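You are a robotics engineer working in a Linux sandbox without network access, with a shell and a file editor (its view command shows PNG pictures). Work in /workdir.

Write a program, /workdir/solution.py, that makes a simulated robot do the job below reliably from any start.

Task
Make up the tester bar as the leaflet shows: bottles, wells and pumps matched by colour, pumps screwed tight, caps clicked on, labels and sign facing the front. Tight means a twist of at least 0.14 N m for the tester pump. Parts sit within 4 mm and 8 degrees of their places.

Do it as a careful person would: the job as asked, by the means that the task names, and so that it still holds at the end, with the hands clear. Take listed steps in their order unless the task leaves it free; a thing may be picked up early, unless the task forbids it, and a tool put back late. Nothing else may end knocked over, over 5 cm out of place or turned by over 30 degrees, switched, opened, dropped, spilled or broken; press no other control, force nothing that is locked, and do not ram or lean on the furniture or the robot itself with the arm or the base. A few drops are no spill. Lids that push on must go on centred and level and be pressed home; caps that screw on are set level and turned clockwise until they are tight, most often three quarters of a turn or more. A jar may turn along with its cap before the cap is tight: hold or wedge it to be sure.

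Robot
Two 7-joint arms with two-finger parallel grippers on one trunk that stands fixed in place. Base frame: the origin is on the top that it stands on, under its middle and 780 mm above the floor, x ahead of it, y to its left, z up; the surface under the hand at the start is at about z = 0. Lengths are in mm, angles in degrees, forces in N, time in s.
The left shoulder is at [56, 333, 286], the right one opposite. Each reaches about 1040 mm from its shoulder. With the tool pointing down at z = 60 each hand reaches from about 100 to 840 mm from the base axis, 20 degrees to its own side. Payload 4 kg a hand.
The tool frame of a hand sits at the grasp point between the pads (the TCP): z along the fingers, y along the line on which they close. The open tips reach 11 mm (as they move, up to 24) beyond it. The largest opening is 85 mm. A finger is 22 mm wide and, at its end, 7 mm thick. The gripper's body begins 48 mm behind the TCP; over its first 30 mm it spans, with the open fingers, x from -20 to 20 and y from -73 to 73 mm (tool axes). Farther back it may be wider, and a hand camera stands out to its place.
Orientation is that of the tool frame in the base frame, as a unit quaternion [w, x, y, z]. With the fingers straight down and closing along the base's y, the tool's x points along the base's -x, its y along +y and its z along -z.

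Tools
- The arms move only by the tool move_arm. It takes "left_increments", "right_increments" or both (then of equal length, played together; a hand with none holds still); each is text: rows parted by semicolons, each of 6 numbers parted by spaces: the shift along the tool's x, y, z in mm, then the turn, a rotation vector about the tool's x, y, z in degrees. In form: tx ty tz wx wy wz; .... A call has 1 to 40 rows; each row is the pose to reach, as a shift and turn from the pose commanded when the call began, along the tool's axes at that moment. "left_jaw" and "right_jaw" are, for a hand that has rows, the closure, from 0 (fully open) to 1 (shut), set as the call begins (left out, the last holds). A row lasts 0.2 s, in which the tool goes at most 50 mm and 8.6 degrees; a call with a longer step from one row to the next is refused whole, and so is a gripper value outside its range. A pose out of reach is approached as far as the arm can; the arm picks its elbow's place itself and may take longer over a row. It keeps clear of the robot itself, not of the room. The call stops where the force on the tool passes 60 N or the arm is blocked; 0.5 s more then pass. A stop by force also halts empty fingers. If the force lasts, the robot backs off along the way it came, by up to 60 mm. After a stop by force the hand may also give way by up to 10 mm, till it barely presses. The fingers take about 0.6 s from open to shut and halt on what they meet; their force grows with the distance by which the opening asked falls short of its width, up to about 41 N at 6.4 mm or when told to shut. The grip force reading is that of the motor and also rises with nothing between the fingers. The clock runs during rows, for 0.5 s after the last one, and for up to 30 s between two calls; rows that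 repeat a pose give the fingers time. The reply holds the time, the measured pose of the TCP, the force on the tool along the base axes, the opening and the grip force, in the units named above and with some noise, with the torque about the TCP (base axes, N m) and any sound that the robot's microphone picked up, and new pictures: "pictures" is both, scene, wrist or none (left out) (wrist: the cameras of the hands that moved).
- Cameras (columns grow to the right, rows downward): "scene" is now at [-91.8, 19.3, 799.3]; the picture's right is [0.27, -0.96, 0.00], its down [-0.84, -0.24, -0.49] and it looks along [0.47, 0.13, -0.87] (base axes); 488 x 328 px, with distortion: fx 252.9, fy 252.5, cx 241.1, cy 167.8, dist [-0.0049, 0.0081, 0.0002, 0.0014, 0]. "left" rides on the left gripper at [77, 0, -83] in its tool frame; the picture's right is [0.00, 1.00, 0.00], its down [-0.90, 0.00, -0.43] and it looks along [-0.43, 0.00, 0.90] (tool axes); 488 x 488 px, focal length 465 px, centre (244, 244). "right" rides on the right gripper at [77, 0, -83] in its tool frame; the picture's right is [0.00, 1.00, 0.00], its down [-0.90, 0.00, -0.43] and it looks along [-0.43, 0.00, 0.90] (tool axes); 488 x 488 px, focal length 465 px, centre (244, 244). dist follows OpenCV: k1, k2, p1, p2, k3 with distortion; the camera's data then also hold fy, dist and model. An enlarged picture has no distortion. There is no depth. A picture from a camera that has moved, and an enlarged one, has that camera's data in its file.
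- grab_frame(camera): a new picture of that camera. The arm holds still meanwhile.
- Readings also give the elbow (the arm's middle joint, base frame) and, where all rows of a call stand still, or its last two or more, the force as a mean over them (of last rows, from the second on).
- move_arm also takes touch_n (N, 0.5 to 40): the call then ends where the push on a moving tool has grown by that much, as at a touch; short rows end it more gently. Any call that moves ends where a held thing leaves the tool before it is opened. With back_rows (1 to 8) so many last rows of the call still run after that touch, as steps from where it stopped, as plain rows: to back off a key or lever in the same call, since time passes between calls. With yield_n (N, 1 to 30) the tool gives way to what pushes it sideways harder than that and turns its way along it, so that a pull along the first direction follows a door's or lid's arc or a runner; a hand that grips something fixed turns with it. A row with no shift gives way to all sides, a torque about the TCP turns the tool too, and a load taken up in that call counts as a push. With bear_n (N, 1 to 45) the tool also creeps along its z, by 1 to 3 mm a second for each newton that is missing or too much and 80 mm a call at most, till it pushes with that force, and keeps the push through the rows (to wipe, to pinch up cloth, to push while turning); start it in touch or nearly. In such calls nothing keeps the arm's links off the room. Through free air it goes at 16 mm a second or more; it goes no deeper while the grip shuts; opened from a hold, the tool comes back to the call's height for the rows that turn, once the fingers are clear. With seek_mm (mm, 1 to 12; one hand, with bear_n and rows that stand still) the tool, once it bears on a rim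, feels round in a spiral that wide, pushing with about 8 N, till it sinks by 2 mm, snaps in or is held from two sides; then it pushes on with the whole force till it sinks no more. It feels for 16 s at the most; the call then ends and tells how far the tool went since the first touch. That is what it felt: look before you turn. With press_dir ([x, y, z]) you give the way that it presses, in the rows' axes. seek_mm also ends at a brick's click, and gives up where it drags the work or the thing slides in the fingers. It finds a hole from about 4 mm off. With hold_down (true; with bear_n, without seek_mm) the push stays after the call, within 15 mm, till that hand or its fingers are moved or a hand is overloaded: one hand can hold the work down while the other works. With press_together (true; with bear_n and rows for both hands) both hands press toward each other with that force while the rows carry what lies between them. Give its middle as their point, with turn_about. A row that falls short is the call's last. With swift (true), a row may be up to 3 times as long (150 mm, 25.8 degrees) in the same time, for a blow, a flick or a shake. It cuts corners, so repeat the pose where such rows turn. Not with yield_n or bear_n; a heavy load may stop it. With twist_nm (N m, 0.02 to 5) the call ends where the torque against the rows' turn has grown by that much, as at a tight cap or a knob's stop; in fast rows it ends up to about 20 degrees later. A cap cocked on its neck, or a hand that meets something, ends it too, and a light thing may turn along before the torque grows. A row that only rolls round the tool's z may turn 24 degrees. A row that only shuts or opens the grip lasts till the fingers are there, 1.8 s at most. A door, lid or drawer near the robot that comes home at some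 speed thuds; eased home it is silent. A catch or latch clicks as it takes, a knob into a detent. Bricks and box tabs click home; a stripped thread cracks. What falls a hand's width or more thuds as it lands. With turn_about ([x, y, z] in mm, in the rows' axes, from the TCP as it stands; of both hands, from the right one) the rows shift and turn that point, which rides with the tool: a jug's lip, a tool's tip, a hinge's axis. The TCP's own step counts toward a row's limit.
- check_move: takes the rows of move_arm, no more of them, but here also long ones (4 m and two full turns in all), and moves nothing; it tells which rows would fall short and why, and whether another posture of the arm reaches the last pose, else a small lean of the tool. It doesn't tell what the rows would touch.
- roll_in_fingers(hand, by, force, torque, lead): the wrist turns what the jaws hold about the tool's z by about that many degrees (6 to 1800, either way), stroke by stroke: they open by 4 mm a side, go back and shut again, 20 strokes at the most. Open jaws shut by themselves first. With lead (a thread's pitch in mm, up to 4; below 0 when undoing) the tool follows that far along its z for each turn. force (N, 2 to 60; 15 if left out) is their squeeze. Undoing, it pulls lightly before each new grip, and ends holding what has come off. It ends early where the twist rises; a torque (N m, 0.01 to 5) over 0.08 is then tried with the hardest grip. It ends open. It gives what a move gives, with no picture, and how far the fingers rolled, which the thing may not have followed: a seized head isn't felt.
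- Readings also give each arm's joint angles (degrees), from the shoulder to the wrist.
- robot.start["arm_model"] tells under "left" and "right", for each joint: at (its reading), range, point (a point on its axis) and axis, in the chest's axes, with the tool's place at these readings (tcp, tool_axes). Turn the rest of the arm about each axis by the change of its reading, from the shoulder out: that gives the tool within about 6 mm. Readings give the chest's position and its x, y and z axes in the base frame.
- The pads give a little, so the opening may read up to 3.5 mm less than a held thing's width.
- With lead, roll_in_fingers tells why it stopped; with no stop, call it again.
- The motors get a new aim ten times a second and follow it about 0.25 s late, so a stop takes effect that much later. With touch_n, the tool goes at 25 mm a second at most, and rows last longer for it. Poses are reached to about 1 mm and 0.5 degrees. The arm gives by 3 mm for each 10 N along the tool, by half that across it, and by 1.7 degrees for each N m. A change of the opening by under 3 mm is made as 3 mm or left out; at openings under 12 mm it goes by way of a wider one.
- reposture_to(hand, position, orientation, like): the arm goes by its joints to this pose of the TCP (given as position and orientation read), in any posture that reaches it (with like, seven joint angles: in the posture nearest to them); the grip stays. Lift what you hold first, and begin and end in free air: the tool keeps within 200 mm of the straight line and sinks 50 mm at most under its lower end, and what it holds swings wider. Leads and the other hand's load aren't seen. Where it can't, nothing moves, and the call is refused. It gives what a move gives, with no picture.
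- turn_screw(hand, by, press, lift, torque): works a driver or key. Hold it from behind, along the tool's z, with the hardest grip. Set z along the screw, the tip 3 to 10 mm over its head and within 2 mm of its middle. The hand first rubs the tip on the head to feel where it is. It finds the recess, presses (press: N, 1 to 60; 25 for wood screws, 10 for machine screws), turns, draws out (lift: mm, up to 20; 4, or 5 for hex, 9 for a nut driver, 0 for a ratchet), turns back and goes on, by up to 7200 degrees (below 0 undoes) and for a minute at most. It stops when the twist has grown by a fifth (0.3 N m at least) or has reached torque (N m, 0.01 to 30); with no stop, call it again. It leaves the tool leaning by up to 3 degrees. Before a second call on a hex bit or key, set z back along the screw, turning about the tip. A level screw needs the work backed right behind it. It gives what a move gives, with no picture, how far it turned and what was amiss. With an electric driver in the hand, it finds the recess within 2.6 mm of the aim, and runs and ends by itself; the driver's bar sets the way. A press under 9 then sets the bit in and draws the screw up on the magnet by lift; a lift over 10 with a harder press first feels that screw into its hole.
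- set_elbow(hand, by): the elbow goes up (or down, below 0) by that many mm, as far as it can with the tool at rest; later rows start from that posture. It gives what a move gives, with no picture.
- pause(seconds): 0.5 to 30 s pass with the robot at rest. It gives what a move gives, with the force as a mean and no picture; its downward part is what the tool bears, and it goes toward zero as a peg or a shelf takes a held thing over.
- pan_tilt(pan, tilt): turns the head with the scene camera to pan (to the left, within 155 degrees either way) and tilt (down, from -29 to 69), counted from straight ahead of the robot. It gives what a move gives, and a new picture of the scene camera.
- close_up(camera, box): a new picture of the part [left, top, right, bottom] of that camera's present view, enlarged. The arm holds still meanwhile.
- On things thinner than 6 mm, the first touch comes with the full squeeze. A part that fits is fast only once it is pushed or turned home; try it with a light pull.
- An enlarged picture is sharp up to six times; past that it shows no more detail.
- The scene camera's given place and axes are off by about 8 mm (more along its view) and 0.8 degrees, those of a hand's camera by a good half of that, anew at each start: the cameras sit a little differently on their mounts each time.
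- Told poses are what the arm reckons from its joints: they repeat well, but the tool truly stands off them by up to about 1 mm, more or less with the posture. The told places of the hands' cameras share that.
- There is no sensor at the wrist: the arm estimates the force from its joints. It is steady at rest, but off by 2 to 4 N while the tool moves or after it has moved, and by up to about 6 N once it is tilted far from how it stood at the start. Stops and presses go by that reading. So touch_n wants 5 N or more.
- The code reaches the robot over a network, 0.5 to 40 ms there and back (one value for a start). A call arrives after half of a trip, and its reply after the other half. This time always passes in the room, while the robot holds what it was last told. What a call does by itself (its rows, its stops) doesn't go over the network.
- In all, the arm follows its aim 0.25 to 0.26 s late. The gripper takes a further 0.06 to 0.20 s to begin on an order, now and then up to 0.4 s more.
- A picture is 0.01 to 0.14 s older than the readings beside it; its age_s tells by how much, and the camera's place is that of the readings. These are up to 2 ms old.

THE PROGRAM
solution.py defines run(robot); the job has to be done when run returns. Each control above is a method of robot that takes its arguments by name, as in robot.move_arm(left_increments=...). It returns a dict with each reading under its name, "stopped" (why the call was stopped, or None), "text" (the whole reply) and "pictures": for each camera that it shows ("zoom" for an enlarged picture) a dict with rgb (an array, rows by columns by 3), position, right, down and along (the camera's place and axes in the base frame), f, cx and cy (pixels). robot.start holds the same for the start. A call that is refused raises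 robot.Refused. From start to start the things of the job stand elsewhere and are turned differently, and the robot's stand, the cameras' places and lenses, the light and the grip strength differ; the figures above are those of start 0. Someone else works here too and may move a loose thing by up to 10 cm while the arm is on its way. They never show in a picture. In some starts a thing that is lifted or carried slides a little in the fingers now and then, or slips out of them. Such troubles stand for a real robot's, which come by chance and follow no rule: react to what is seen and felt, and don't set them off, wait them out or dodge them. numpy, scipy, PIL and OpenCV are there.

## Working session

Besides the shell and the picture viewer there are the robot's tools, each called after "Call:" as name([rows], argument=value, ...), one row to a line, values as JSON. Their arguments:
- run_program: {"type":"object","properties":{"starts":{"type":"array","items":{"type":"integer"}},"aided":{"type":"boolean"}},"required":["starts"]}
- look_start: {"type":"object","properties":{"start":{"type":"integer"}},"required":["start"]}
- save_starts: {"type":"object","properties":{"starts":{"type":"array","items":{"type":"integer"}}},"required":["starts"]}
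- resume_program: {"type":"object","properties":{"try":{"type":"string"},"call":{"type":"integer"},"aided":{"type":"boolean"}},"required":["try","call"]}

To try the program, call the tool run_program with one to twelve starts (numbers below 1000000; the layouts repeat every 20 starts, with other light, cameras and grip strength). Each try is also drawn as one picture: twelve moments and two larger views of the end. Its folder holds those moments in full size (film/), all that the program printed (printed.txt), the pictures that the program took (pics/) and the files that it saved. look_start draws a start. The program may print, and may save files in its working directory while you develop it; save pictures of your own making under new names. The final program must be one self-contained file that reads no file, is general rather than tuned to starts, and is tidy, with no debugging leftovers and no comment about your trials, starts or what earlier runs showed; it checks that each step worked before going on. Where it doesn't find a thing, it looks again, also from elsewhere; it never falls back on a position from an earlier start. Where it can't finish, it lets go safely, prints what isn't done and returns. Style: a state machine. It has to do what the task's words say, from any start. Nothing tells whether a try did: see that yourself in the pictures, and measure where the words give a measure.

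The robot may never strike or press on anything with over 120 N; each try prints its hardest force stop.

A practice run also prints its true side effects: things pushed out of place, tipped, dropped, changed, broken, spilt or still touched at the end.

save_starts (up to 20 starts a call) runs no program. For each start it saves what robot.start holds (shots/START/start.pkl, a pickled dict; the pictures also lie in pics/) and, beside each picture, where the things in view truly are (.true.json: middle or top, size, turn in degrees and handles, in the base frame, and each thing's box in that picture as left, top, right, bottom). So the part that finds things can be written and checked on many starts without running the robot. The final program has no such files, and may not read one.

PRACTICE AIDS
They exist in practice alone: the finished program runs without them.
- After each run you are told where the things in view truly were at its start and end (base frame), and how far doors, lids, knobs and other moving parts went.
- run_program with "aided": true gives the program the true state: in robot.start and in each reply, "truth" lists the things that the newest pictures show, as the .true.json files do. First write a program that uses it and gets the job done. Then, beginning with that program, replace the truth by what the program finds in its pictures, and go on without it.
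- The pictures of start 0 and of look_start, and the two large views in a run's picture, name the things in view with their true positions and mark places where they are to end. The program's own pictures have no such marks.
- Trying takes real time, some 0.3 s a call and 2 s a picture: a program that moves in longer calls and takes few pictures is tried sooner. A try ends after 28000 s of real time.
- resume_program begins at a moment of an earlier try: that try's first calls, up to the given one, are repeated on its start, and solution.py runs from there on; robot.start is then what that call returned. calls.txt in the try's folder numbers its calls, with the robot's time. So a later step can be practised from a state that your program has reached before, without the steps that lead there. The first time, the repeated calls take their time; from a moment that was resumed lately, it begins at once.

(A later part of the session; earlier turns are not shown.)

```bash
cd /workdir && ls runs/027_start36/pics | head -30; sed -n 1,80p runs/027_start36/calls.txt | cut -c1-110 | grep -n grab; cat src/p4_vision.py
```

```text
000_left.json
000_left.png
000_right.json
000_right.png
000_scene.json
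000_scene.png
016_right.json
016_right.png
021_right.json
021_right.png
027_right.json
027_right.png
034_right.json
034_right.png
039_right.json
039_right.png
046_right.json
046_right.png
051_right.json
051_right.png
063_left.json
063_left.png
070_left.json
070_left.png
076_left.json
076_left.png
084_left.json
084_left.png
088_left.json
088_left.png
12:12 24.9 s grab_frame
16:16 30.7 s grab_frame
21:21 35.7 s grab_frame
26:26 47.9 s grab_frame
30:30 52.1 s grab_frame
36:36 61.6 s grab_frame
40:40 66.4 s grab_frame
49:49 82.8 s grab_frame
54:54 97.0 s grab_frame
59:59 103.1 s grab_frame
65:65 116.2 s grab_frame
69:69 121.4 s grab_frame


# ---------------------------------------------------------------- seeing

# Each paint as ranges of log(red / green) and log(green / blue), with the softness of their ends.
PAINTS = {
    'brown': ((0.09, 0.33), (0.21, 0.80), 0.05),
    'orange': ((0.40, 2.0), (0.24, 4.0), 0.10),
    'yellow': ((0.16, 0.38), (0.72, 4.0), 0.08),
    'green': ((-4.0, -0.25), (0.14, 4.0), 0.10),
    'red': ((0.35, 4.0), (-0.4, 0.2), 0.10),
    'blue': ((-0.17, -0.045), (-0.14, 0.01), 0.04),
    'white': ((-0.05, 0.06), (-0.06, 0.07), 0.05),
}
COLOURS = ('brown', 'orange', 'yellow', 'green')
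MOUNT_SPREAD = np.array([4.5, 4.5, 7.0, 0.45, 0.45, 0.45])
VIEW_SPREAD = [0.25, 0.25, 0.4]


def sample(image, pixels):
    """The image's values at pixel places of any shape."""
    grid = np.asarray(pixels - 0.5, np.float32).reshape(len(pixels), -1, 2)
    values = cv2.remap(image, grid, None, cv2.INTER_LINEAR, borderMode=cv2.BORDER_REPLICATE)
    return values.reshape(pixels.shape[:-1] + image.shape[2:])


def convex_outline(pixels):
    return cv2.convexHull(pixels.astype(np.float32), returnPoints=False)[:, 0]


def inside(polygon, pixels, margin):
    """Which pixels lie within `margin` of a convex polygon."""
    sides = np.roll(polygon, -1, 0) - polygon
    outward = sides[:, ::-1] * [1, -1] / (np.linalg.norm(sides, axis=1)[:, None] + 1e-9)
    return (pixels @ outward.T - (polygon * outward).sum(1)).max(1) < margin


class View:
    """A picture of a hand's camera, with the place that it was taken from."""

    def __init__(self, arm, picture):
        self.arm, self.tool = arm, arm.pose
        self.told = shift(*picture['position'])
        axes = np.array([picture['right'], picture['down'], picture['along']], float).T
        self.told[:3, :3] = Rotation.from_matrix(axes).as_matrix()
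        self.focal, self.centre = picture['f'], np.array([picture['cx'], picture['cy']])
        self.rgb = cv2.GaussianBlur(np.asarray(picture['rgb'], np.float32), (0, 0), 0.8)
        self.fingers = np.zeros(self.rgb.shape[:2], np.uint8)
        balls = hand_balls(arm.opening)
        balls = balls[balls[:, 2] > -60]
        centres = apply(self.tool, balls[:, :3])
        for centre, pixel, radius in zip(centres, self.project(centres), balls[:, 3]):
            cv2.circle(self.fingers, tuple(int(v) for v in pixel), int((radius + 2.5) * self.scale(centre)), 1, -1)
        self.hidden, self.maps = self.fingers, {}

    @property
    def camera(self):
        return self.told @ from_step(self.arm.mount)

    def project(self, points, camera=None):
        local = apply(inverse(self.camera if camera is None else camera), points)
        return local[..., :2] / np.maximum(local[..., 2:], 5.0) * self.focal + self.centre

    def scale(self, point):
        """Pixels to a millimetre at a point."""
        return self.focal / max(apply(inverse(self.camera), point)[2], 5.0)

    def on_level(self, pixel, height):
        """The point at a height that a pixel shows."""
        camera = self.camera
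        ray = camera[:3, :3] @ np.r_[(np.asarray(pixel) - self.centre) / self.focal, 1.0]
        return camera[:3, 3] + ray * (height - camera[2, 3]) / min(ray[2], -0.1)

    def shows(self, pixels, border=4):
        """Which pixels lie in the picture and aren't covered."""
        size = np.array(self.hidden.shape[::-1])
        column, row = np.clip(pixels, 0, size - 1).astype(int).T
        return ((pixels > border) & (pixels < size - border)).all(-1) & (self.hidden[row, column] == 0)

    def cover(self, things):
        """Leaves out what the fingers and some things (shape, pose) cover."""
        self.hidden = self.fingers.copy()
        for shape, pose in things:
            for corners, _ in shape.solids:
                pixels = np.clip(self.project(apply(pose, corners)), -3000, 3000)
                polygon = pixels[convex_outline(pixels)].astype(np.int32)
                cv2.fillConvexPoly(self.hidden, polygon, 1)
                cv2.polylines(self.hidden, [polygon], True, 1, 5)

    def chroma(self):
        """log(red / green) and log(green / blue) of each pixel, with the camera's cast taken out."""
        logs = np.log(self.rgb / self.arm.white + 12.0)
        return logs[..., :2] - logs[..., 1:]

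    def likeness(self, paint):
        """How much each pixel looks like a paint, from 0 to 1; 'tinted' is any colour of the wells."""
        key = (paint, tuple(self.arm.white))
        if key not in self.maps:
            self.maps[key] = (np.minimum(sum(self.likeness(colour) for colour in COLOURS), 1) if paint == 'tinted'
                              else self.paint_map(paint))
        return self.maps[key]

    def paint_map(self, paint):
        *ranges, softness = PAINTS[paint]
        low, high = np.array(ranges, np.float32).T
        chroma, light = self.chroma(), self.rgb[..., 1] + 1
        likeness = np.clip(np.minimum(chroma - low, high - chroma) / softness + 0.5, 0, 1).prod(2)
        if paint == 'white':
            likeness *= np.clip(3 * light / np.median(light) - 1.5, 0, 1)
        if paint == 'blue':  # the mat has nearly the caps' hue: they are lighter and a little bluer
            mat = (likeness > 0.5) & (self.fingers == 0)
            hue, level = -0.02, 0.65 * np.median(light)
            if mat.mean() > 0.12:
                hue, level = np.percentile(chroma[mat, 1], 60), np.percentile(light[mat], 55)
            bluer = np.clip((hue - cv2.blur(chroma[..., 1], (5, 5))) / 0.04, -1, 1.3)
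            likeness *= np.clip(1.5 * (bluer + np.log(light / level) / 0.4) - 0.8, 0, 1)
        return likeness.astype(np.float32)

    def edge_field(self):
        """The direction of the edges as a vector of twice their angle, of length near 1 where they are clear."""
        if 'edges' not in self.maps:
            logs = np.log(self.rgb + 25.0)
            across, down = cv2.Sobel(logs, -1, 1, 0) / 8, cv2.Sobel(logs, -1, 0, 1) / 8
            xx, yy, xy = (cv2.GaussianBlur((a * b).sum(2), (0, 0), 1.0)
                          for a, b in ((across, across), (down, down), (across, down)))
            self.maps['edges'] = np.dstack([xx - yy, 2 * xy]) / (xx + yy + 0.035 ** 2)[..., None]
        return self.maps['edges']


class Outline:
    """The edges that a thing shows in a view: points in its frame, their pixels, normals and paints."""

    def __init__(self, view, shape, colour, pose, spacing=4.0):
        self.view = view
        camera = inverse(pose) @ view.camera
        eye = camera[2, 3]
        loops = []
        for corners, paint in shape.solids:
            pixels = view.project(corners, camera)
            order = convex_outline(pixels)
            loops.append((corners[order], pixels[order], paint or colour, 1.0))
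        bodies = [(corners[:, 2].mean(), pixels, paint) for corners, pixels, paint, _ in loops]
        for corners, paint, hole, facing in shape.rims:
            if (eye - corners[0, 2]) * facing > 10:
                pixels = view.project(corners, camera)
                order = convex_outline(pixels)
                loops.append((corners[order], pixels[order], paint or colour, -1.0 if hole else 1.0))
        points, normals, paints = [np.zeros((0, 3))], [np.zeros((0, 2))], []
        for index, (corners, pixels, paint, sense) in enumerate(loops):
            sides = np.roll(pixels, -1, 0) - pixels
            lengths = np.linalg.norm(sides, axis=1) + 1e-9
            ends = np.cumsum(lengths)
            count = int(np.clip(ends[-1] / spacing, 8, 160))
            along = (np.arange(count) + 0.5) * ends[-1] / count
            side = np.searchsorted(ends, along)
            share = (1 - (ends[side] - along) / lengths[side])[:, None]
            places = pixels[side] + sides[side] * share
            keep = view.shows(places)
            for other, (level, polygon, other_paint) in enumerate(bodies if index < len(bodies) else []):
                if other != index and (other_paint == paint or abs(level - eye) < abs(bodies[index][0] - eye)):
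                    keep &= ~inside(polygon, places, 0.5)
            points.append((corners[side] + (np.roll(corners, -1, 0) - corners)[side] * share)[keep])
            normals.append((sides[side, ::-1] * [sense, -sense] / lengths[side, None])[keep])
            paints += [paint] * int(keep.sum())
        self.points, self.normals, self.paints = np.vstack(points), np.vstack(normals), np.array(paints)
        self.pixels = view.project(self.points, camera)
        self.scale = view.scale(apply(pose, shape.middle))

    def painted(self, places):
        """The likeness to each point's own paint at pixel places, one row to a point."""
        result = np.zeros(places.shape[:-1], np.float32)
        for paint in set(self.paints):
            chosen = self.paints == paint
            result[chosen] = sample(self.view.likeness(paint), places[chosen])
        return result

    def agreement(self, offsets):
        """For each offset in pixels: how well the edges are there, the paint within them, and the paint without."""
        places = self.pixels[:, None] + offsets
        step = self.normals[:, None] * max(1.3, 1.2 * self.scale)
        across, down = self.normals.T
        doubled = np.c_[across ** 2 - down ** 2, 2 * across * down]
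        edges = (sample(self.view.edge_field(), places) * doubled[:, None]).sum(2).mean(0)
        return edges, self.painted(places - step).mean(0), self.painted(places + 2 * step).mean(0)

    def merit(self, offsets):
        if len(self.points) < 12:
            return np.zeros(len(offsets))
        edges, within, without = self.agreement(offsets)
        return 0.55 * edges + 0.45 * within - 0.15 * without

    def find_edges(self, reach):
        """Where the picture's edges lie along the normals, within `reach` pixels, and how clear each is."""
        step = max(0.5, reach / 24)
        offsets = np.arange(-math.ceil(reach / step) - 2, math.ceil(reach / step) + 3) * step
        places = self.pixels[:, None] + self.normals[:, None] * offsets[:, None]
        tangents = self.normals[:, None, ::-1] * [1, -1]
        profile = sum(sample(self.view.rgb, places + tangents * k) for k in (-1.2, 0, 1.2)) / 3
        slope = np.linalg.norm(profile[:, 2:] - profile[:, :-2], axis=2) / (2 * step)
        places, offsets, side = places[:, 1:-1], offsets[1:-1], self.normals[:, None] * 2.0
        fitting = np.clip(0.6 + self.painted(places - side) - 0.7 * self.painted(places + side), 0.15, None)
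        peaks = (slope[:, 1:-1] >= slope[:, :-2]) & (slope[:, 1:-1] >= slope[:, 2:])
        worth = (np.sqrt(slope) * fitting * np.exp(-0.5 * (offsets / reach) ** 2))[:, 1:-1] * peaks
        rows, best = np.arange(len(slope)), worth.argmax(1) + 1
        before, peak, after = (slope[rows, best + k] for k in (-1, 0, 1))
        found = offsets[best] + step * np.clip(0.5 * (before - after) / np.minimum(before - 2 * peak + after, -1e-6), -1, 1)
        return self.pixels + self.normals * found[:, None], peaks.any(1) * np.clip((peak - 1.5) / 4, 0, 1)


def offset_grid(span, count):
    steps = np.linspace(-span, span, count)
    return np.stack(np.meshgrid(steps, steps), -1).reshape(-1, 2)


def sightings(pieces, pose, views, reach, search):
    """The edges near the outlines of pieces: (view's index, outline, points, edges, clearness, reach in pixels)."""
    seen = []
    for index, view in enumerate(views):
        outlines = [(Outline(view, shape, colour, pose @ place), place) for shape, colour, place in pieces]
        outlines = [(outline, place) for outline, place in outlines if len(outline.points) > 3]
        offset = np.zeros(2)
        if search and outlines:
            offsets = offset_grid(search * outlines[0][0].scale, 1 + 2 * round(search * 1.3))
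            offset = offsets[sum(outline.merit(offsets) * len(outline.points) for outline, _ in outlines).argmax()]
        for outline, place in outlines:
            outline.pixels += offset
            pixels = max(1.6, reach * outline.scale)
            seen.append((index, outline, apply(place, outline.points), *outline.find_edges(pixels), pixels))
    return seen


def fit(pieces, pose, slack, views, reach=2.5, search=0.0, calibrate=False):
    """Moves a pose until the outlines of its pieces (shape, colour, place) lie on the edges in the views.

    `slack` tells how far the pose may be off along and about the axes of a frame: (frame, six spreads).
    The outlines are first slid to their best place within `search` mm; edges are then sought within `reach` mm.
    With `calibrate`, the place of the views' camera on its hand is corrected too.
    Each view may be a little off by itself, and its edges a little wide or narrow.
    """
    frame, spreads = slack
    local = inverse(frame) @ pose
    spreads = np.maximum(np.r_[spreads, MOUNT_SPREAD * calibrate, VIEW_SPREAD * len(views)], 1e-4)
    free = np.flatnonzero(spreads[:12] > 1e-3)
    state = np.zeros(len(spreads))
    state[6:12] = views[0].arm.mount * calibrate

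    def misses_at(values, view, outline, points, edges):
        camera = view.told @ from_step(values[6:12]) if calibrate else view.camera
        pixels = view.project(apply(frame @ from_step(values[:6]) @ local, points), camera)
        return ((pixels - edges) * outline.normals).sum(1)

    for stage, share in enumerate((1.0, 1.0, 0.6, 0.4, 0.25)):
        seen = sightings(pieces, pose, views, reach * share, search if stage == 0 else 0)
        for step in range(4):
            normal, pull = np.diag(spreads ** -2.0), state * spreads ** -2.0
            for index, outline, points, edges, weights, pixels in seen:
                given, own = (views[index], outline, points, edges), slice(12 + 3 * index, 15 + 3 * index)
                misses = misses_at(state, *given)
                slopes = np.zeros((len(points), len(state)))
                for k in free:
                    slopes[:, k] = (misses_at(state[:12] + 0.01 * np.eye(12)[k], *given) - misses) / 0.01
                slopes[:, own] = np.c_[outline.normals * (outline.scale + 1.0), np.ones(len(points))]
                misses += slopes[:, own] @ state[own]
                if stage or step:
                    weights = weights / (1 + (misses / max(0.6, 0.35 * pixels)) ** 2) ** 1.5
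                normal += slopes.T @ (slopes * weights[:, None])
                pull += slopes.T @ (misses * weights)
            state -= np.linalg.solve(normal, pull)
        pose = frame @ from_step(state[:6]) @ local
        if calibrate:
            views[0].arm.mount = state[6:12].copy()
    return pose


def resting_slack(shape, pose, across, height):
    """The slack of a thing that rests on a level top."""
    yaw = 0.0 if shape.round and slant(pose) < 5 else 15.0
    return shift(*apply(pose, shape.middle)), (across, across, height, 0, 0, yaw)


def merit(view, shape, colour, pose):
    """How well a view bears out a thing at a pose, from 0 to 1."""
    outline = Outline(view, shape, colour, pose, spacing=3.0)
    if len(outline.points) < 12:
        return 0.0
    edges, clearness = outline.find_edges(max(3.0, 1.5 * outline.scale))
    misses = ((edges - outline.pixels) * outline.normals).sum(1) / (0.45 + 0.2 * outline.scale)
    close = np.mean(np.sqrt(clearness) * np.exp(-0.5 * misses ** 2))
    return float(math.sqrt(close * max(outline.merit(np.zeros((1, 2)))[0], 0)))


def seeds(view, paint, level, areas):
    """The middles of the patches of a paint whose area in square mm lies between two bounds, the largest first."""
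    mask = ((view.likeness(paint) > 0.5) & (view.hidden == 0)).astype(np.uint8)
    mask = cv2.morphologyEx(cv2.morphologyEx(mask, cv2.MORPH_CLOSE, np.ones((3, 3))), cv2.MORPH_OPEN, np.ones((2, 2)))
    _, _, boxes, middles = cv2.connectedComponentsWithStats(mask)
    found = []
    for area, middle in zip(boxes[1:, cv2.CC_STAT_AREA], middles[1:] + 0.5):
        area /= view.scale(view.on_level(middle, level)) ** 2
        if areas[0] < area < areas[1]:
            found.append((area, middle))
    return [middle for _, middle in sorted(found, key=lambda item: -item[0])]


def matches(view, shape, colour, pixel, rests):
    """Those of some poses that, moved and turned about the vertical, explain the picture near a pixel: (merit, pose)."""
    guesses = []
    for rest in rests:
        upright, level = slant(rest) < 1, abs(rest[2, 0]) > 0.99
        span = 1 if shape.round and upright else 180 if upright or level and shape in (CAP, SIGN) else 360
        middle = apply(rest, shape.middle)
        spot = view.on_level(pixel, middle[2])
        offsets = offset_grid(22 * view.scale(spot), 23)
        best = (0.0, None)
        for yaw in np.arange(0, span, shape.yaw_step):
            stance = turn(z=yaw) @ shift(*-middle) @ rest
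            merits = Outline(view, shape, colour, shift(*spot) @ stance, spacing=6.0).merit(offsets)
            if merits.max() > best[0]:
                best = merits.max(), shift(*view.on_level(pixel + offsets[merits.argmax()], spot[2])) @ stance
        guesses.append(best)
    guesses.sort(key=lambda guess: -guess[0])
    results = []
    for rough, pose in guesses[:3 + len(rests) // 8]:
        if rough > max(0.25, 0.75 * guesses[0][0]):
            pose = fit([(shape, colour, np.eye(4))], pose, resting_slack(shape, pose, 5, 0), [view], 3.0)
            results.append((merit(view, shape, colour, pose), pose))
    return sorted(results, key=lambda result: -result[0])
```

```bash
cd /workdir && cat src/p1_geometry.py src/p2_arm.py
```

```text
"""Makes up the tester bar: bottles into their wells, pumps screwed on, caps clicked on, sign into its slot.

Lengths are in mm and angles in degrees. A pose is a 4 x 4 matrix in the base frame. The frame of a part lies
in the middle of its foot, with z along its axis and x out of its front.
"""
import enum
import itertools
import math
from dataclasses import dataclass, field

import cv2
import numpy as np
from scipy.spatial.transform import Rotation


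# ---------------------------------------------------------------- geometry

def shift(x=0.0, y=0.0, z=0.0):
    pose = np.eye(4)
    pose[:3, 3] = x, y, z
    return pose


def turn(x=0.0, y=0.0, z=0.0):
    """The turn by a rotation vector."""
    pose = np.eye(4)
    pose[:3, :3] = cv2.Rodrigues(np.radians([x, y, z]))[0]
    return pose


def inverse(pose):
    result = np.eye(4)
    result[:3, :3] = pose[:3, :3].T
    result[:3, 3] = -pose[:3, 3] @ pose[:3, :3]
    return result


def apply(pose, points):
    return np.asarray(points, float) @ pose[:3, :3].T + pose[:3, 3]


def as_step(pose):
    """The shift and the rotation vector that make up a pose."""
    return np.r_[pose[:3, 3], Rotation.from_matrix(pose[:3, :3]).as_rotvec(degrees=True)]


def from_step(step):
    return shift(*step[:3]) @ turn(*step[3:6])


def difference(a, b):
    """The distance and the angle between two poses."""
    step = as_step(inverse(a) @ b)
    return np.linalg.norm(step[:3]), np.linalg.norm(step[3:])


def raised(pose, height):
    return shift(z=height) @ pose


def heading(vector):
    return math.degrees(math.atan2(vector[1], vector[0]))


def wrap(angle):
    return (angle + 180.0) % 360.0 - 180.0


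def slant(pose):
    """The angle between a frame's z and the vertical."""
    return math.degrees(math.acos(np.clip(pose[2, 2], -1.0, 1.0)))


def downward(side, lean=0.0):
    """A tool that points down with its camera towards `side`; `lean` moves the wrist to that side too."""
    return turn(z=side) @ turn(x=180) @ turn(y=-lean)


def oval(z, half_x, half_y, power=2.0, count=48):
    angle = np.linspace(0.0, 2 * np.pi, count, endpoint=False)
    cos, sin = np.cos(angle), np.sin(angle)
    radius = (abs(cos) ** power + abs(sin) ** power) ** (-1 / power)
    return np.c_[half_x * radius * cos, half_y * radius * sin, np.full(count, float(z))]


def rectangle(z, half_x, half_y):
    return np.array([[half_x, half_y, z], [-half_x, half_y, z], [-half_x, -half_y, z], [half_x, -half_y, z]], float)


def block(pose, low, high, half_x, half_y, corner=0.0):
    """An obstacle: a box between two heights of a frame, with rounded upright edges."""
    return inverse(pose @ shift(z=(low + high) / 2)), (half_x, half_y, (high - low) / 2), corner


class Obstacles:
    def __init__(self, blocks):
        frames, halves, corners = (np.array(column, float) for column in zip(*blocks))
        self.axes, self.origins = frames[:, :3, :3].transpose(0, 2, 1), frames[:, None, :3, 3]
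        self.corners = corners[:, None]
        self.halves = halves[:, None] - self.corners[..., None] * [1, 1, 0]

    def clearance(self, pose, balls):
        """The least gap between the obstacles and balls (x, y, z, radius) that ride on a pose."""
        x, y, z = np.moveaxis(abs(apply(pose, balls[:, :3]) @ self.axes + self.origins) - self.halves, 2, 0)
        flat = np.hypot(np.maximum(x, 0), np.maximum(y, 0)) + np.minimum(np.maximum(x, y), 0) - self.corners
        gaps = np.hypot(np.maximum(flat, 0), np.maximum(z, 0)) + np.minimum(np.maximum(flat, z), 0)
        return float((gaps - balls[:, 3]).min())


# ---------------------------------------------------------------- the arms

UPPER_ARM, FOREARM, WRIST_TO_TCP = 420.8, 314.3, 309.5
JOINT_LOW = np.array([-165, -115, -165, 16, -165, 12, -172])
JOINT_HIGH = np.array([165, 115, 165, 143, 165, 112, 172])
FULL_OPENING = 85.0
MOST_ROWS = 40
WIDE_BERTH, ROOMY = 22.0, 40.0
CAMERA_IN_TOOL = shift(77, 0, -83) @ turn(y=-25.45) @ turn(z=90)


class Trouble(Exception):
    """A step didn't work out."""


def rows_between(start, goal, pace):
    step = as_step(inverse(start) @ goal)
    count = max(1, math.ceil(np.linalg.norm(step[:3]) / pace), math.ceil(np.linalg.norm(step[3:]) / 7))
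    return [start @ from_step(step * (k + 1) / count) for k in range(count)]


def berths(count, gaps):
    """The room wanted at each step of a way, whose two ends have the given gaps."""
    steps = np.arange(count)
    first, last = np.clip(gaps, 0, 8) - 1
    return np.minimum(np.minimum(first + 5 * steps, last + 5 * steps[::-1]), WIDE_BERTH)


def finger_reach(opening):
    """How far the fingertips stand beyond the TCP."""
    return 24.0 - 13.0 * (opening / FULL_OPENING) ** 2.5


def hand_balls(opening):
    """The hand as balls (x, y, z, radius) in the tool frame."""
    tip, half, share = finger_reach(opening), opening / 2, opening / FULL_OPENING
    heel = np.array([half + 23, tip - 52])
    knuckle = np.array([52 + 15 * share, -63 - 27 * share])
    finger = [(x, half + 3, tip - 2.5, 3) for x in (-8.5, 0, 8.5)]
    finger += [(x, half + 7, tip - back, 7) for x in (-5, 5) for back in (12, 20, 28, 36)]
    finger += [(x, half + 9, tip - back, 9) for x in (-11, 11) for back in (46, 58)]
    finger += [(x, *(heel + (knuckle - heel) * t), 10) for x in (-6, 6) for t in (0, 0.25, 0.5, 0.75, 1)]
    finger += [(0, 38, -92, 20), (0, 0, -59, 12), (14, 14, -59, 12), (-14, 14, -59, 12), (0, 26, -59, 12)]
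    finger += [(x, 5, z, 12) for x in (76, 91) for z in (-92, -106)]
    finger += [(x, y, -152, 19) for x, y in ((66, 0), (66, 28), (38, 30))]
    finger += [(-44, 9, z, 13) for z in (-96, -112)] + [(50, 0, -108, 16)]
    trunk = [(0, 0, z, 39) for z in (-92, -115, -138)] + [(0, 0, z, 48) for z in range(-185, -336, -30)]
    return np.vstack([finger, np.array(finger) * [1, -1, 1, 1], trunk])


def hand_blocks(pose):
    """The hand as an obstacle for the other one."""
    return [block(pose, -70, 24, 20, 70), block(pose @ shift(25), -175, -70, 80, 50), block(pose, -360, -175, 48, 48, 48)]


class Arm:
    """One arm: its readings, its kinematics with the elbow up, and its moves."""

    def __init__(self, robot, side):
        self.robot, self.side = robot, side
        self.sign = 1 if side == 'left' else -1
        self.directions = np.array([-self.sign, 1, self.sign, 1, self.sign, 1, self.sign])
        base = robot.start['arm_model'][side]['point'][0]
        self.shoulder = np.array([base[0], base[1], 0.0]) + robot.start['chest position']
        self.mount, self.white = np.zeros(6), np.ones(3, np.float32)
        self.snapped = False
        self.read(robot.start)

    def read(self, reply):
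        w, x, y, z = reply[self.side + '_orientation']
        self.pose = shift(*reply[self.side + '_position'])
        self.pose[:3, :3] = Rotation.from_quat([x, y, z, w]).as_matrix()
        self.angles = np.array(reply[self.side + '_joint angles']) * self.directions
        self.opening = reply[self.side + '_opening']
        self.force = np.array(reply[self.side + '_contact_force'])
        self.torque = np.array(reply[self.side + '_wrist_torque'])
        self.snapped |= 'snap' in reply.get('text', '')
        return reply

    @property
    def parking(self):
        return shift(*self.shoulder[:2] + [110, 380 * self.sign], 380) @ downward(40 * self.sign)

    def angles_for(self, pose):
        """The joint angles that reach a pose with the elbow up, or None."""
        wrist = pose[:3, 3] - pose[:3, 2] * WRIST_TO_TCP - self.shoulder
        span = np.linalg.norm(wrist)
        if not UPPER_ARM - FOREARM < span < UPPER_ARM + FOREARM:
            return None
        bend = math.acos((span ** 2 - UPPER_ARM ** 2 - FOREARM ** 2) / (2 * UPPER_ARM * FOREARM))
        pitch = math.acos(wrist[2] / span) - math.atan2(FOREARM * math.sin(bend), UPPER_ARM + FOREARM * math.cos(bend))
        swing, pitch, bend = heading(wrist), math.degrees(pitch), math.degrees(bend)
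        rest = inverse(turn(z=swing) @ turn(y=pitch + bend)) @ pose
        return np.array([swing, pitch, 0.0, bend, heading(rest[:2, 2]), slant(rest), heading(rest[2, :2] * [1, -1])])

    def pose_at(self, angles):
        swing, pitch, _, bend, twist, nod, roll = angles
        return (shift(*self.shoulder) @ turn(z=swing) @ turn(y=pitch) @ shift(z=UPPER_ARM) @ turn(y=bend)
                @ shift(z=FOREARM) @ turn(z=twist) @ turn(y=nod) @ shift(z=WRIST_TO_TCP) @ turn(z=roll + 180))

    def leeway(self, pose):
        """How far the joints stay inside their working range at a pose; below 0 if it is out of reach."""
        angles = self.angles_for(pose)
        return -1.0 if angles is None else float(np.minimum(angles - JOINT_LOW, JOINT_HIGH - angles).min())

    def play(self, poses, opening=None, **options):
        """Runs through poses, one to a row, in one call."""
        origin = inverse(self.pose)
        rows = (' '.join('%.2f' % value for value in as_step(origin @ pose)) for pose in poses)
        options[self.side + '_increments'] = '; '.join(rows)
        if opening is not None:
            options[self.side + '_jaw'] = float(np.clip(1 - opening / FULL_OPENING, 0, 1))
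        return self.read(self.robot.move_arm(**options))

    def move(self, goal, pace=35.0, rest=0, **options):
        """Goes straight to a pose at `pace` mm a row and stands there for `rest` rows."""
        pace = max(pace, difference(self.pose, goal)[0] / (MOST_ROWS - rest - 1))
        return self.play(rows_between(self.pose, goal, pace) + [goal] * rest, **options)

    def go(self, *poses, pace=35.0):
        """A move through free air by way of some poses, which has to arrive."""
        rows = [row for ends in itertools.pairwise((self.pose, *poses)) for row in rows_between(*ends, pace)]
        for first in range(0, len(rows), MOST_ROWS):
            call = rows[first:first + MOST_ROWS]
            stopped = self.play(call)['stopped']
            if stopped or difference(self.pose, call[-1])[0] > 8:
                raise Trouble('the %s arm fell short of its aim (%s)' % (self.side, stopped or 'out of reach'))

    def settle(self, goal, within=0.35):
        """Takes out what is left between the tool and a pose nearby."""
        for _ in range(3):
            distance, angle = difference(self.pose, goal)
            if distance < within and angle < within:
                break
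            self.move(goal, rest=1)

    def set_opening(self, opening, **options):
        return self.play([self.pose] * 4, opening, **options)

    def swing_to(self, pose):
        """Goes to a pose by the joints and ends with the elbow up. Tells whether the robot took the order."""
        x, y, z, w = Rotation.from_matrix(pose[:3, :3]).as_quat()
        try:
            reply = self.read(self.robot.reposture_to(
                hand=self.side, position=pose[:3, 3].tolist(), orientation=[float(v) for v in (w, x, y, z)],
                like=(self.angles_for(pose) * self.directions).tolist()))
        except self.robot.Refused:
            return False
        if reply['stopped']:
            raise Trouble('the %s arm was stopped on its way (%s)' % (self.side, reply['stopped']))
        return True

    def way_through(self, poses, step):
        """The poses on the joints' way through some poses, `step` degrees apart at the most."""
        way = poses[:1]
        for first, last in itertools.pairwise(map(self.angles_for, poses)):
            count = math.ceil((abs(last - first) * [1, 1, 1, 1, 1, 1, 0.4]).max() / step)
            way += [self.pose_at(first + (last - first) * (k + 1) / count) for k in range(count)]
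        return way

    def drawn_in(self, pose, height):
        """The upright tool at a handy distance from the shoulder, with the arm's swing and roll of a pose."""
        swing, *_, roll = self.angles_for(pose)
        return shift(*self.shoulder[:2]) @ turn(z=swing) @ shift(400, 0, min(height, 520)) @ downward(-roll)

    def lifted_to(self, pose, height):
        """The pose moved up to a height, or as near to it as the arm reaches."""
        lift = height - pose[2, 3]
        while lift > 0 and self.leeway(raised(pose, lift)) < min(0.0, self.leeway(pose) + 0.5):
            lift -= 10
        return raised(pose, max(lift, 0))

    def way_out(self, pose, obstacles, balls):
        """Small steps from a pose up and away from the obstacles, until there is room around the balls."""
        way, least = [pose], min(0.0, self.leeway(pose))
        while len(way) < 25 and (gap := obstacles.clearance(way[-1], balls)) < ROOMY:
            spread = (0, -10, 10) if gap > 0 else (0,)
            steps = [shift(*step) @ way[-1] for step in itertools.product(spread, spread, (10, 0))]
            best = max((step for step in steps if self.leeway(step) >= least),
                       key=lambda step: round(obstacles.clearance(step, balls) + 0.3 * step[2, 3]), default=way[-1])
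            if difference(best, way[-1])[0] < 1:
                break
            way.append(best)
        return way

    def free_way(self, start, goal, obstacles, balls):
        """The corners of the lowest way across that keeps the balls off the obstacles, direct or with the arm drawn in."""
        end_gaps = [obstacles.clearance(pose, balls) for pose in (start, goal)]
        best = (-math.inf, None)
        for rise, draw in sorted(itertools.product(range(0, 330, 25), (0, 110)), key=sum):
            height = max(start[2, 3], goal[2, 3]) + rise
            first, last = (self.lifted_to(pose, height) for pose in (start, goal))
            if self.angles_for(first) is None or self.angles_for(last) is None:
                continue
            corners = [first] + [self.drawn_in(pose, height + 60) for pose in (first, last) if draw] + [last]
            way = rows_between(start, first, 25) + self.way_through(corners, 2.5) + rows_between(last, goal, 25)
            spare = ([obstacles.clearance(pose, balls) for pose in way] - berths(len(way), end_gaps)).min()
            if spare > best[0] + 0.5:
                best = spare, corners
            if spare >= 0:
                break
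        if best[0] < 5 - WIDE_BERTH:
            raise Trouble('there is no free way for the %s arm' % self.side)
        return best[1]

    def travel(self, goal, obstacles, balls):
        """Goes out into the open, across by the joints, and in to a pose."""
        way_out, way_in = self.way_out(self.pose, obstacles, balls), self.way_out(goal, obstacles, balls)[::-1]
        corners = self.free_way(way_out[-1], way_in[0], obstacles, balls)
        if difference(self.pose, corners[0])[0] > 2:
            self.go(*way_out[2::2], way_out[-1], corners[0])
        for before, pose in itertools.pairwise(self.way_through(corners, 50)):
            angles = self.angles_for(pose)
            near = abs(angles - self.angles_for(before)).max() < 8 and abs(angles - self.angles).max() < 45
            if near or not self.swing_to(pose):
                self.go(*self.way_through([before, pose], 12)[1:])
        self.go(*way_in[::2], goal, goal)

    def low_way(self, goal, corners, obstacles, balls):
        """Poses along a line by some corners on the counter, each as low as it safely can be, or None."""
        line = np.vstack([self.pose[:2, 3], *corners, goal[:2, 3]])
        lengths = np.r_[0, np.cumsum(np.linalg.norm(np.diff(line, axis=0), axis=1))]
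        first, last = self.angles_for(self.pose), self.angles_for(goal)
        shares = np.linspace(0, 1, 2 + int(max(lengths[-1] / 20, abs(last - first).max() / 6)))
        end_gaps = [obstacles.clearance(pose, balls) for pose in (self.pose, goal)]
        way, heights = [], []
        for share, berth in zip(shares, berths(len(shares), end_gaps)):
            pose = self.pose_at(first + (last - first) * share)
            pose[:3, 3] = *(np.interp(share * lengths[-1], lengths, column) for column in line.T), 0
            free = (height for height in range(40, 420, 10) if self.leeway(raised(pose, height)) > -1
                    and obstacles.clearance(raised(pose, height), balls) >= berth)
            way.append(pose)
            heights.append(next(free, None))
            if heights[-1] is None:
                return None
        heights[0], heights[-1] = max(heights[0], self.pose[2, 3]), max(heights[-1], goal[2, 3])
        way = [raised(pose, max(heights[max(index - 2, 0):index + 3])) for index, pose in enumerate(way)]
        return way if min(map(self.leeway, way)) > -2 and min(obstacles.clearance(pose, balls) for pose in way) > -1 else None

    def view_pose(self, point, side, distance, slope=0.0):
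        """The pose whose camera sees a point from `slope` degrees off the vertical, towards `side`."""
        tool = downward(side, slope - 25.45)
        camera = tool @ CAMERA_IN_TOOL
        return shift(*(np.asarray(point) - camera[:3, 3] - camera[:3, 2] * distance)) @ tool
```

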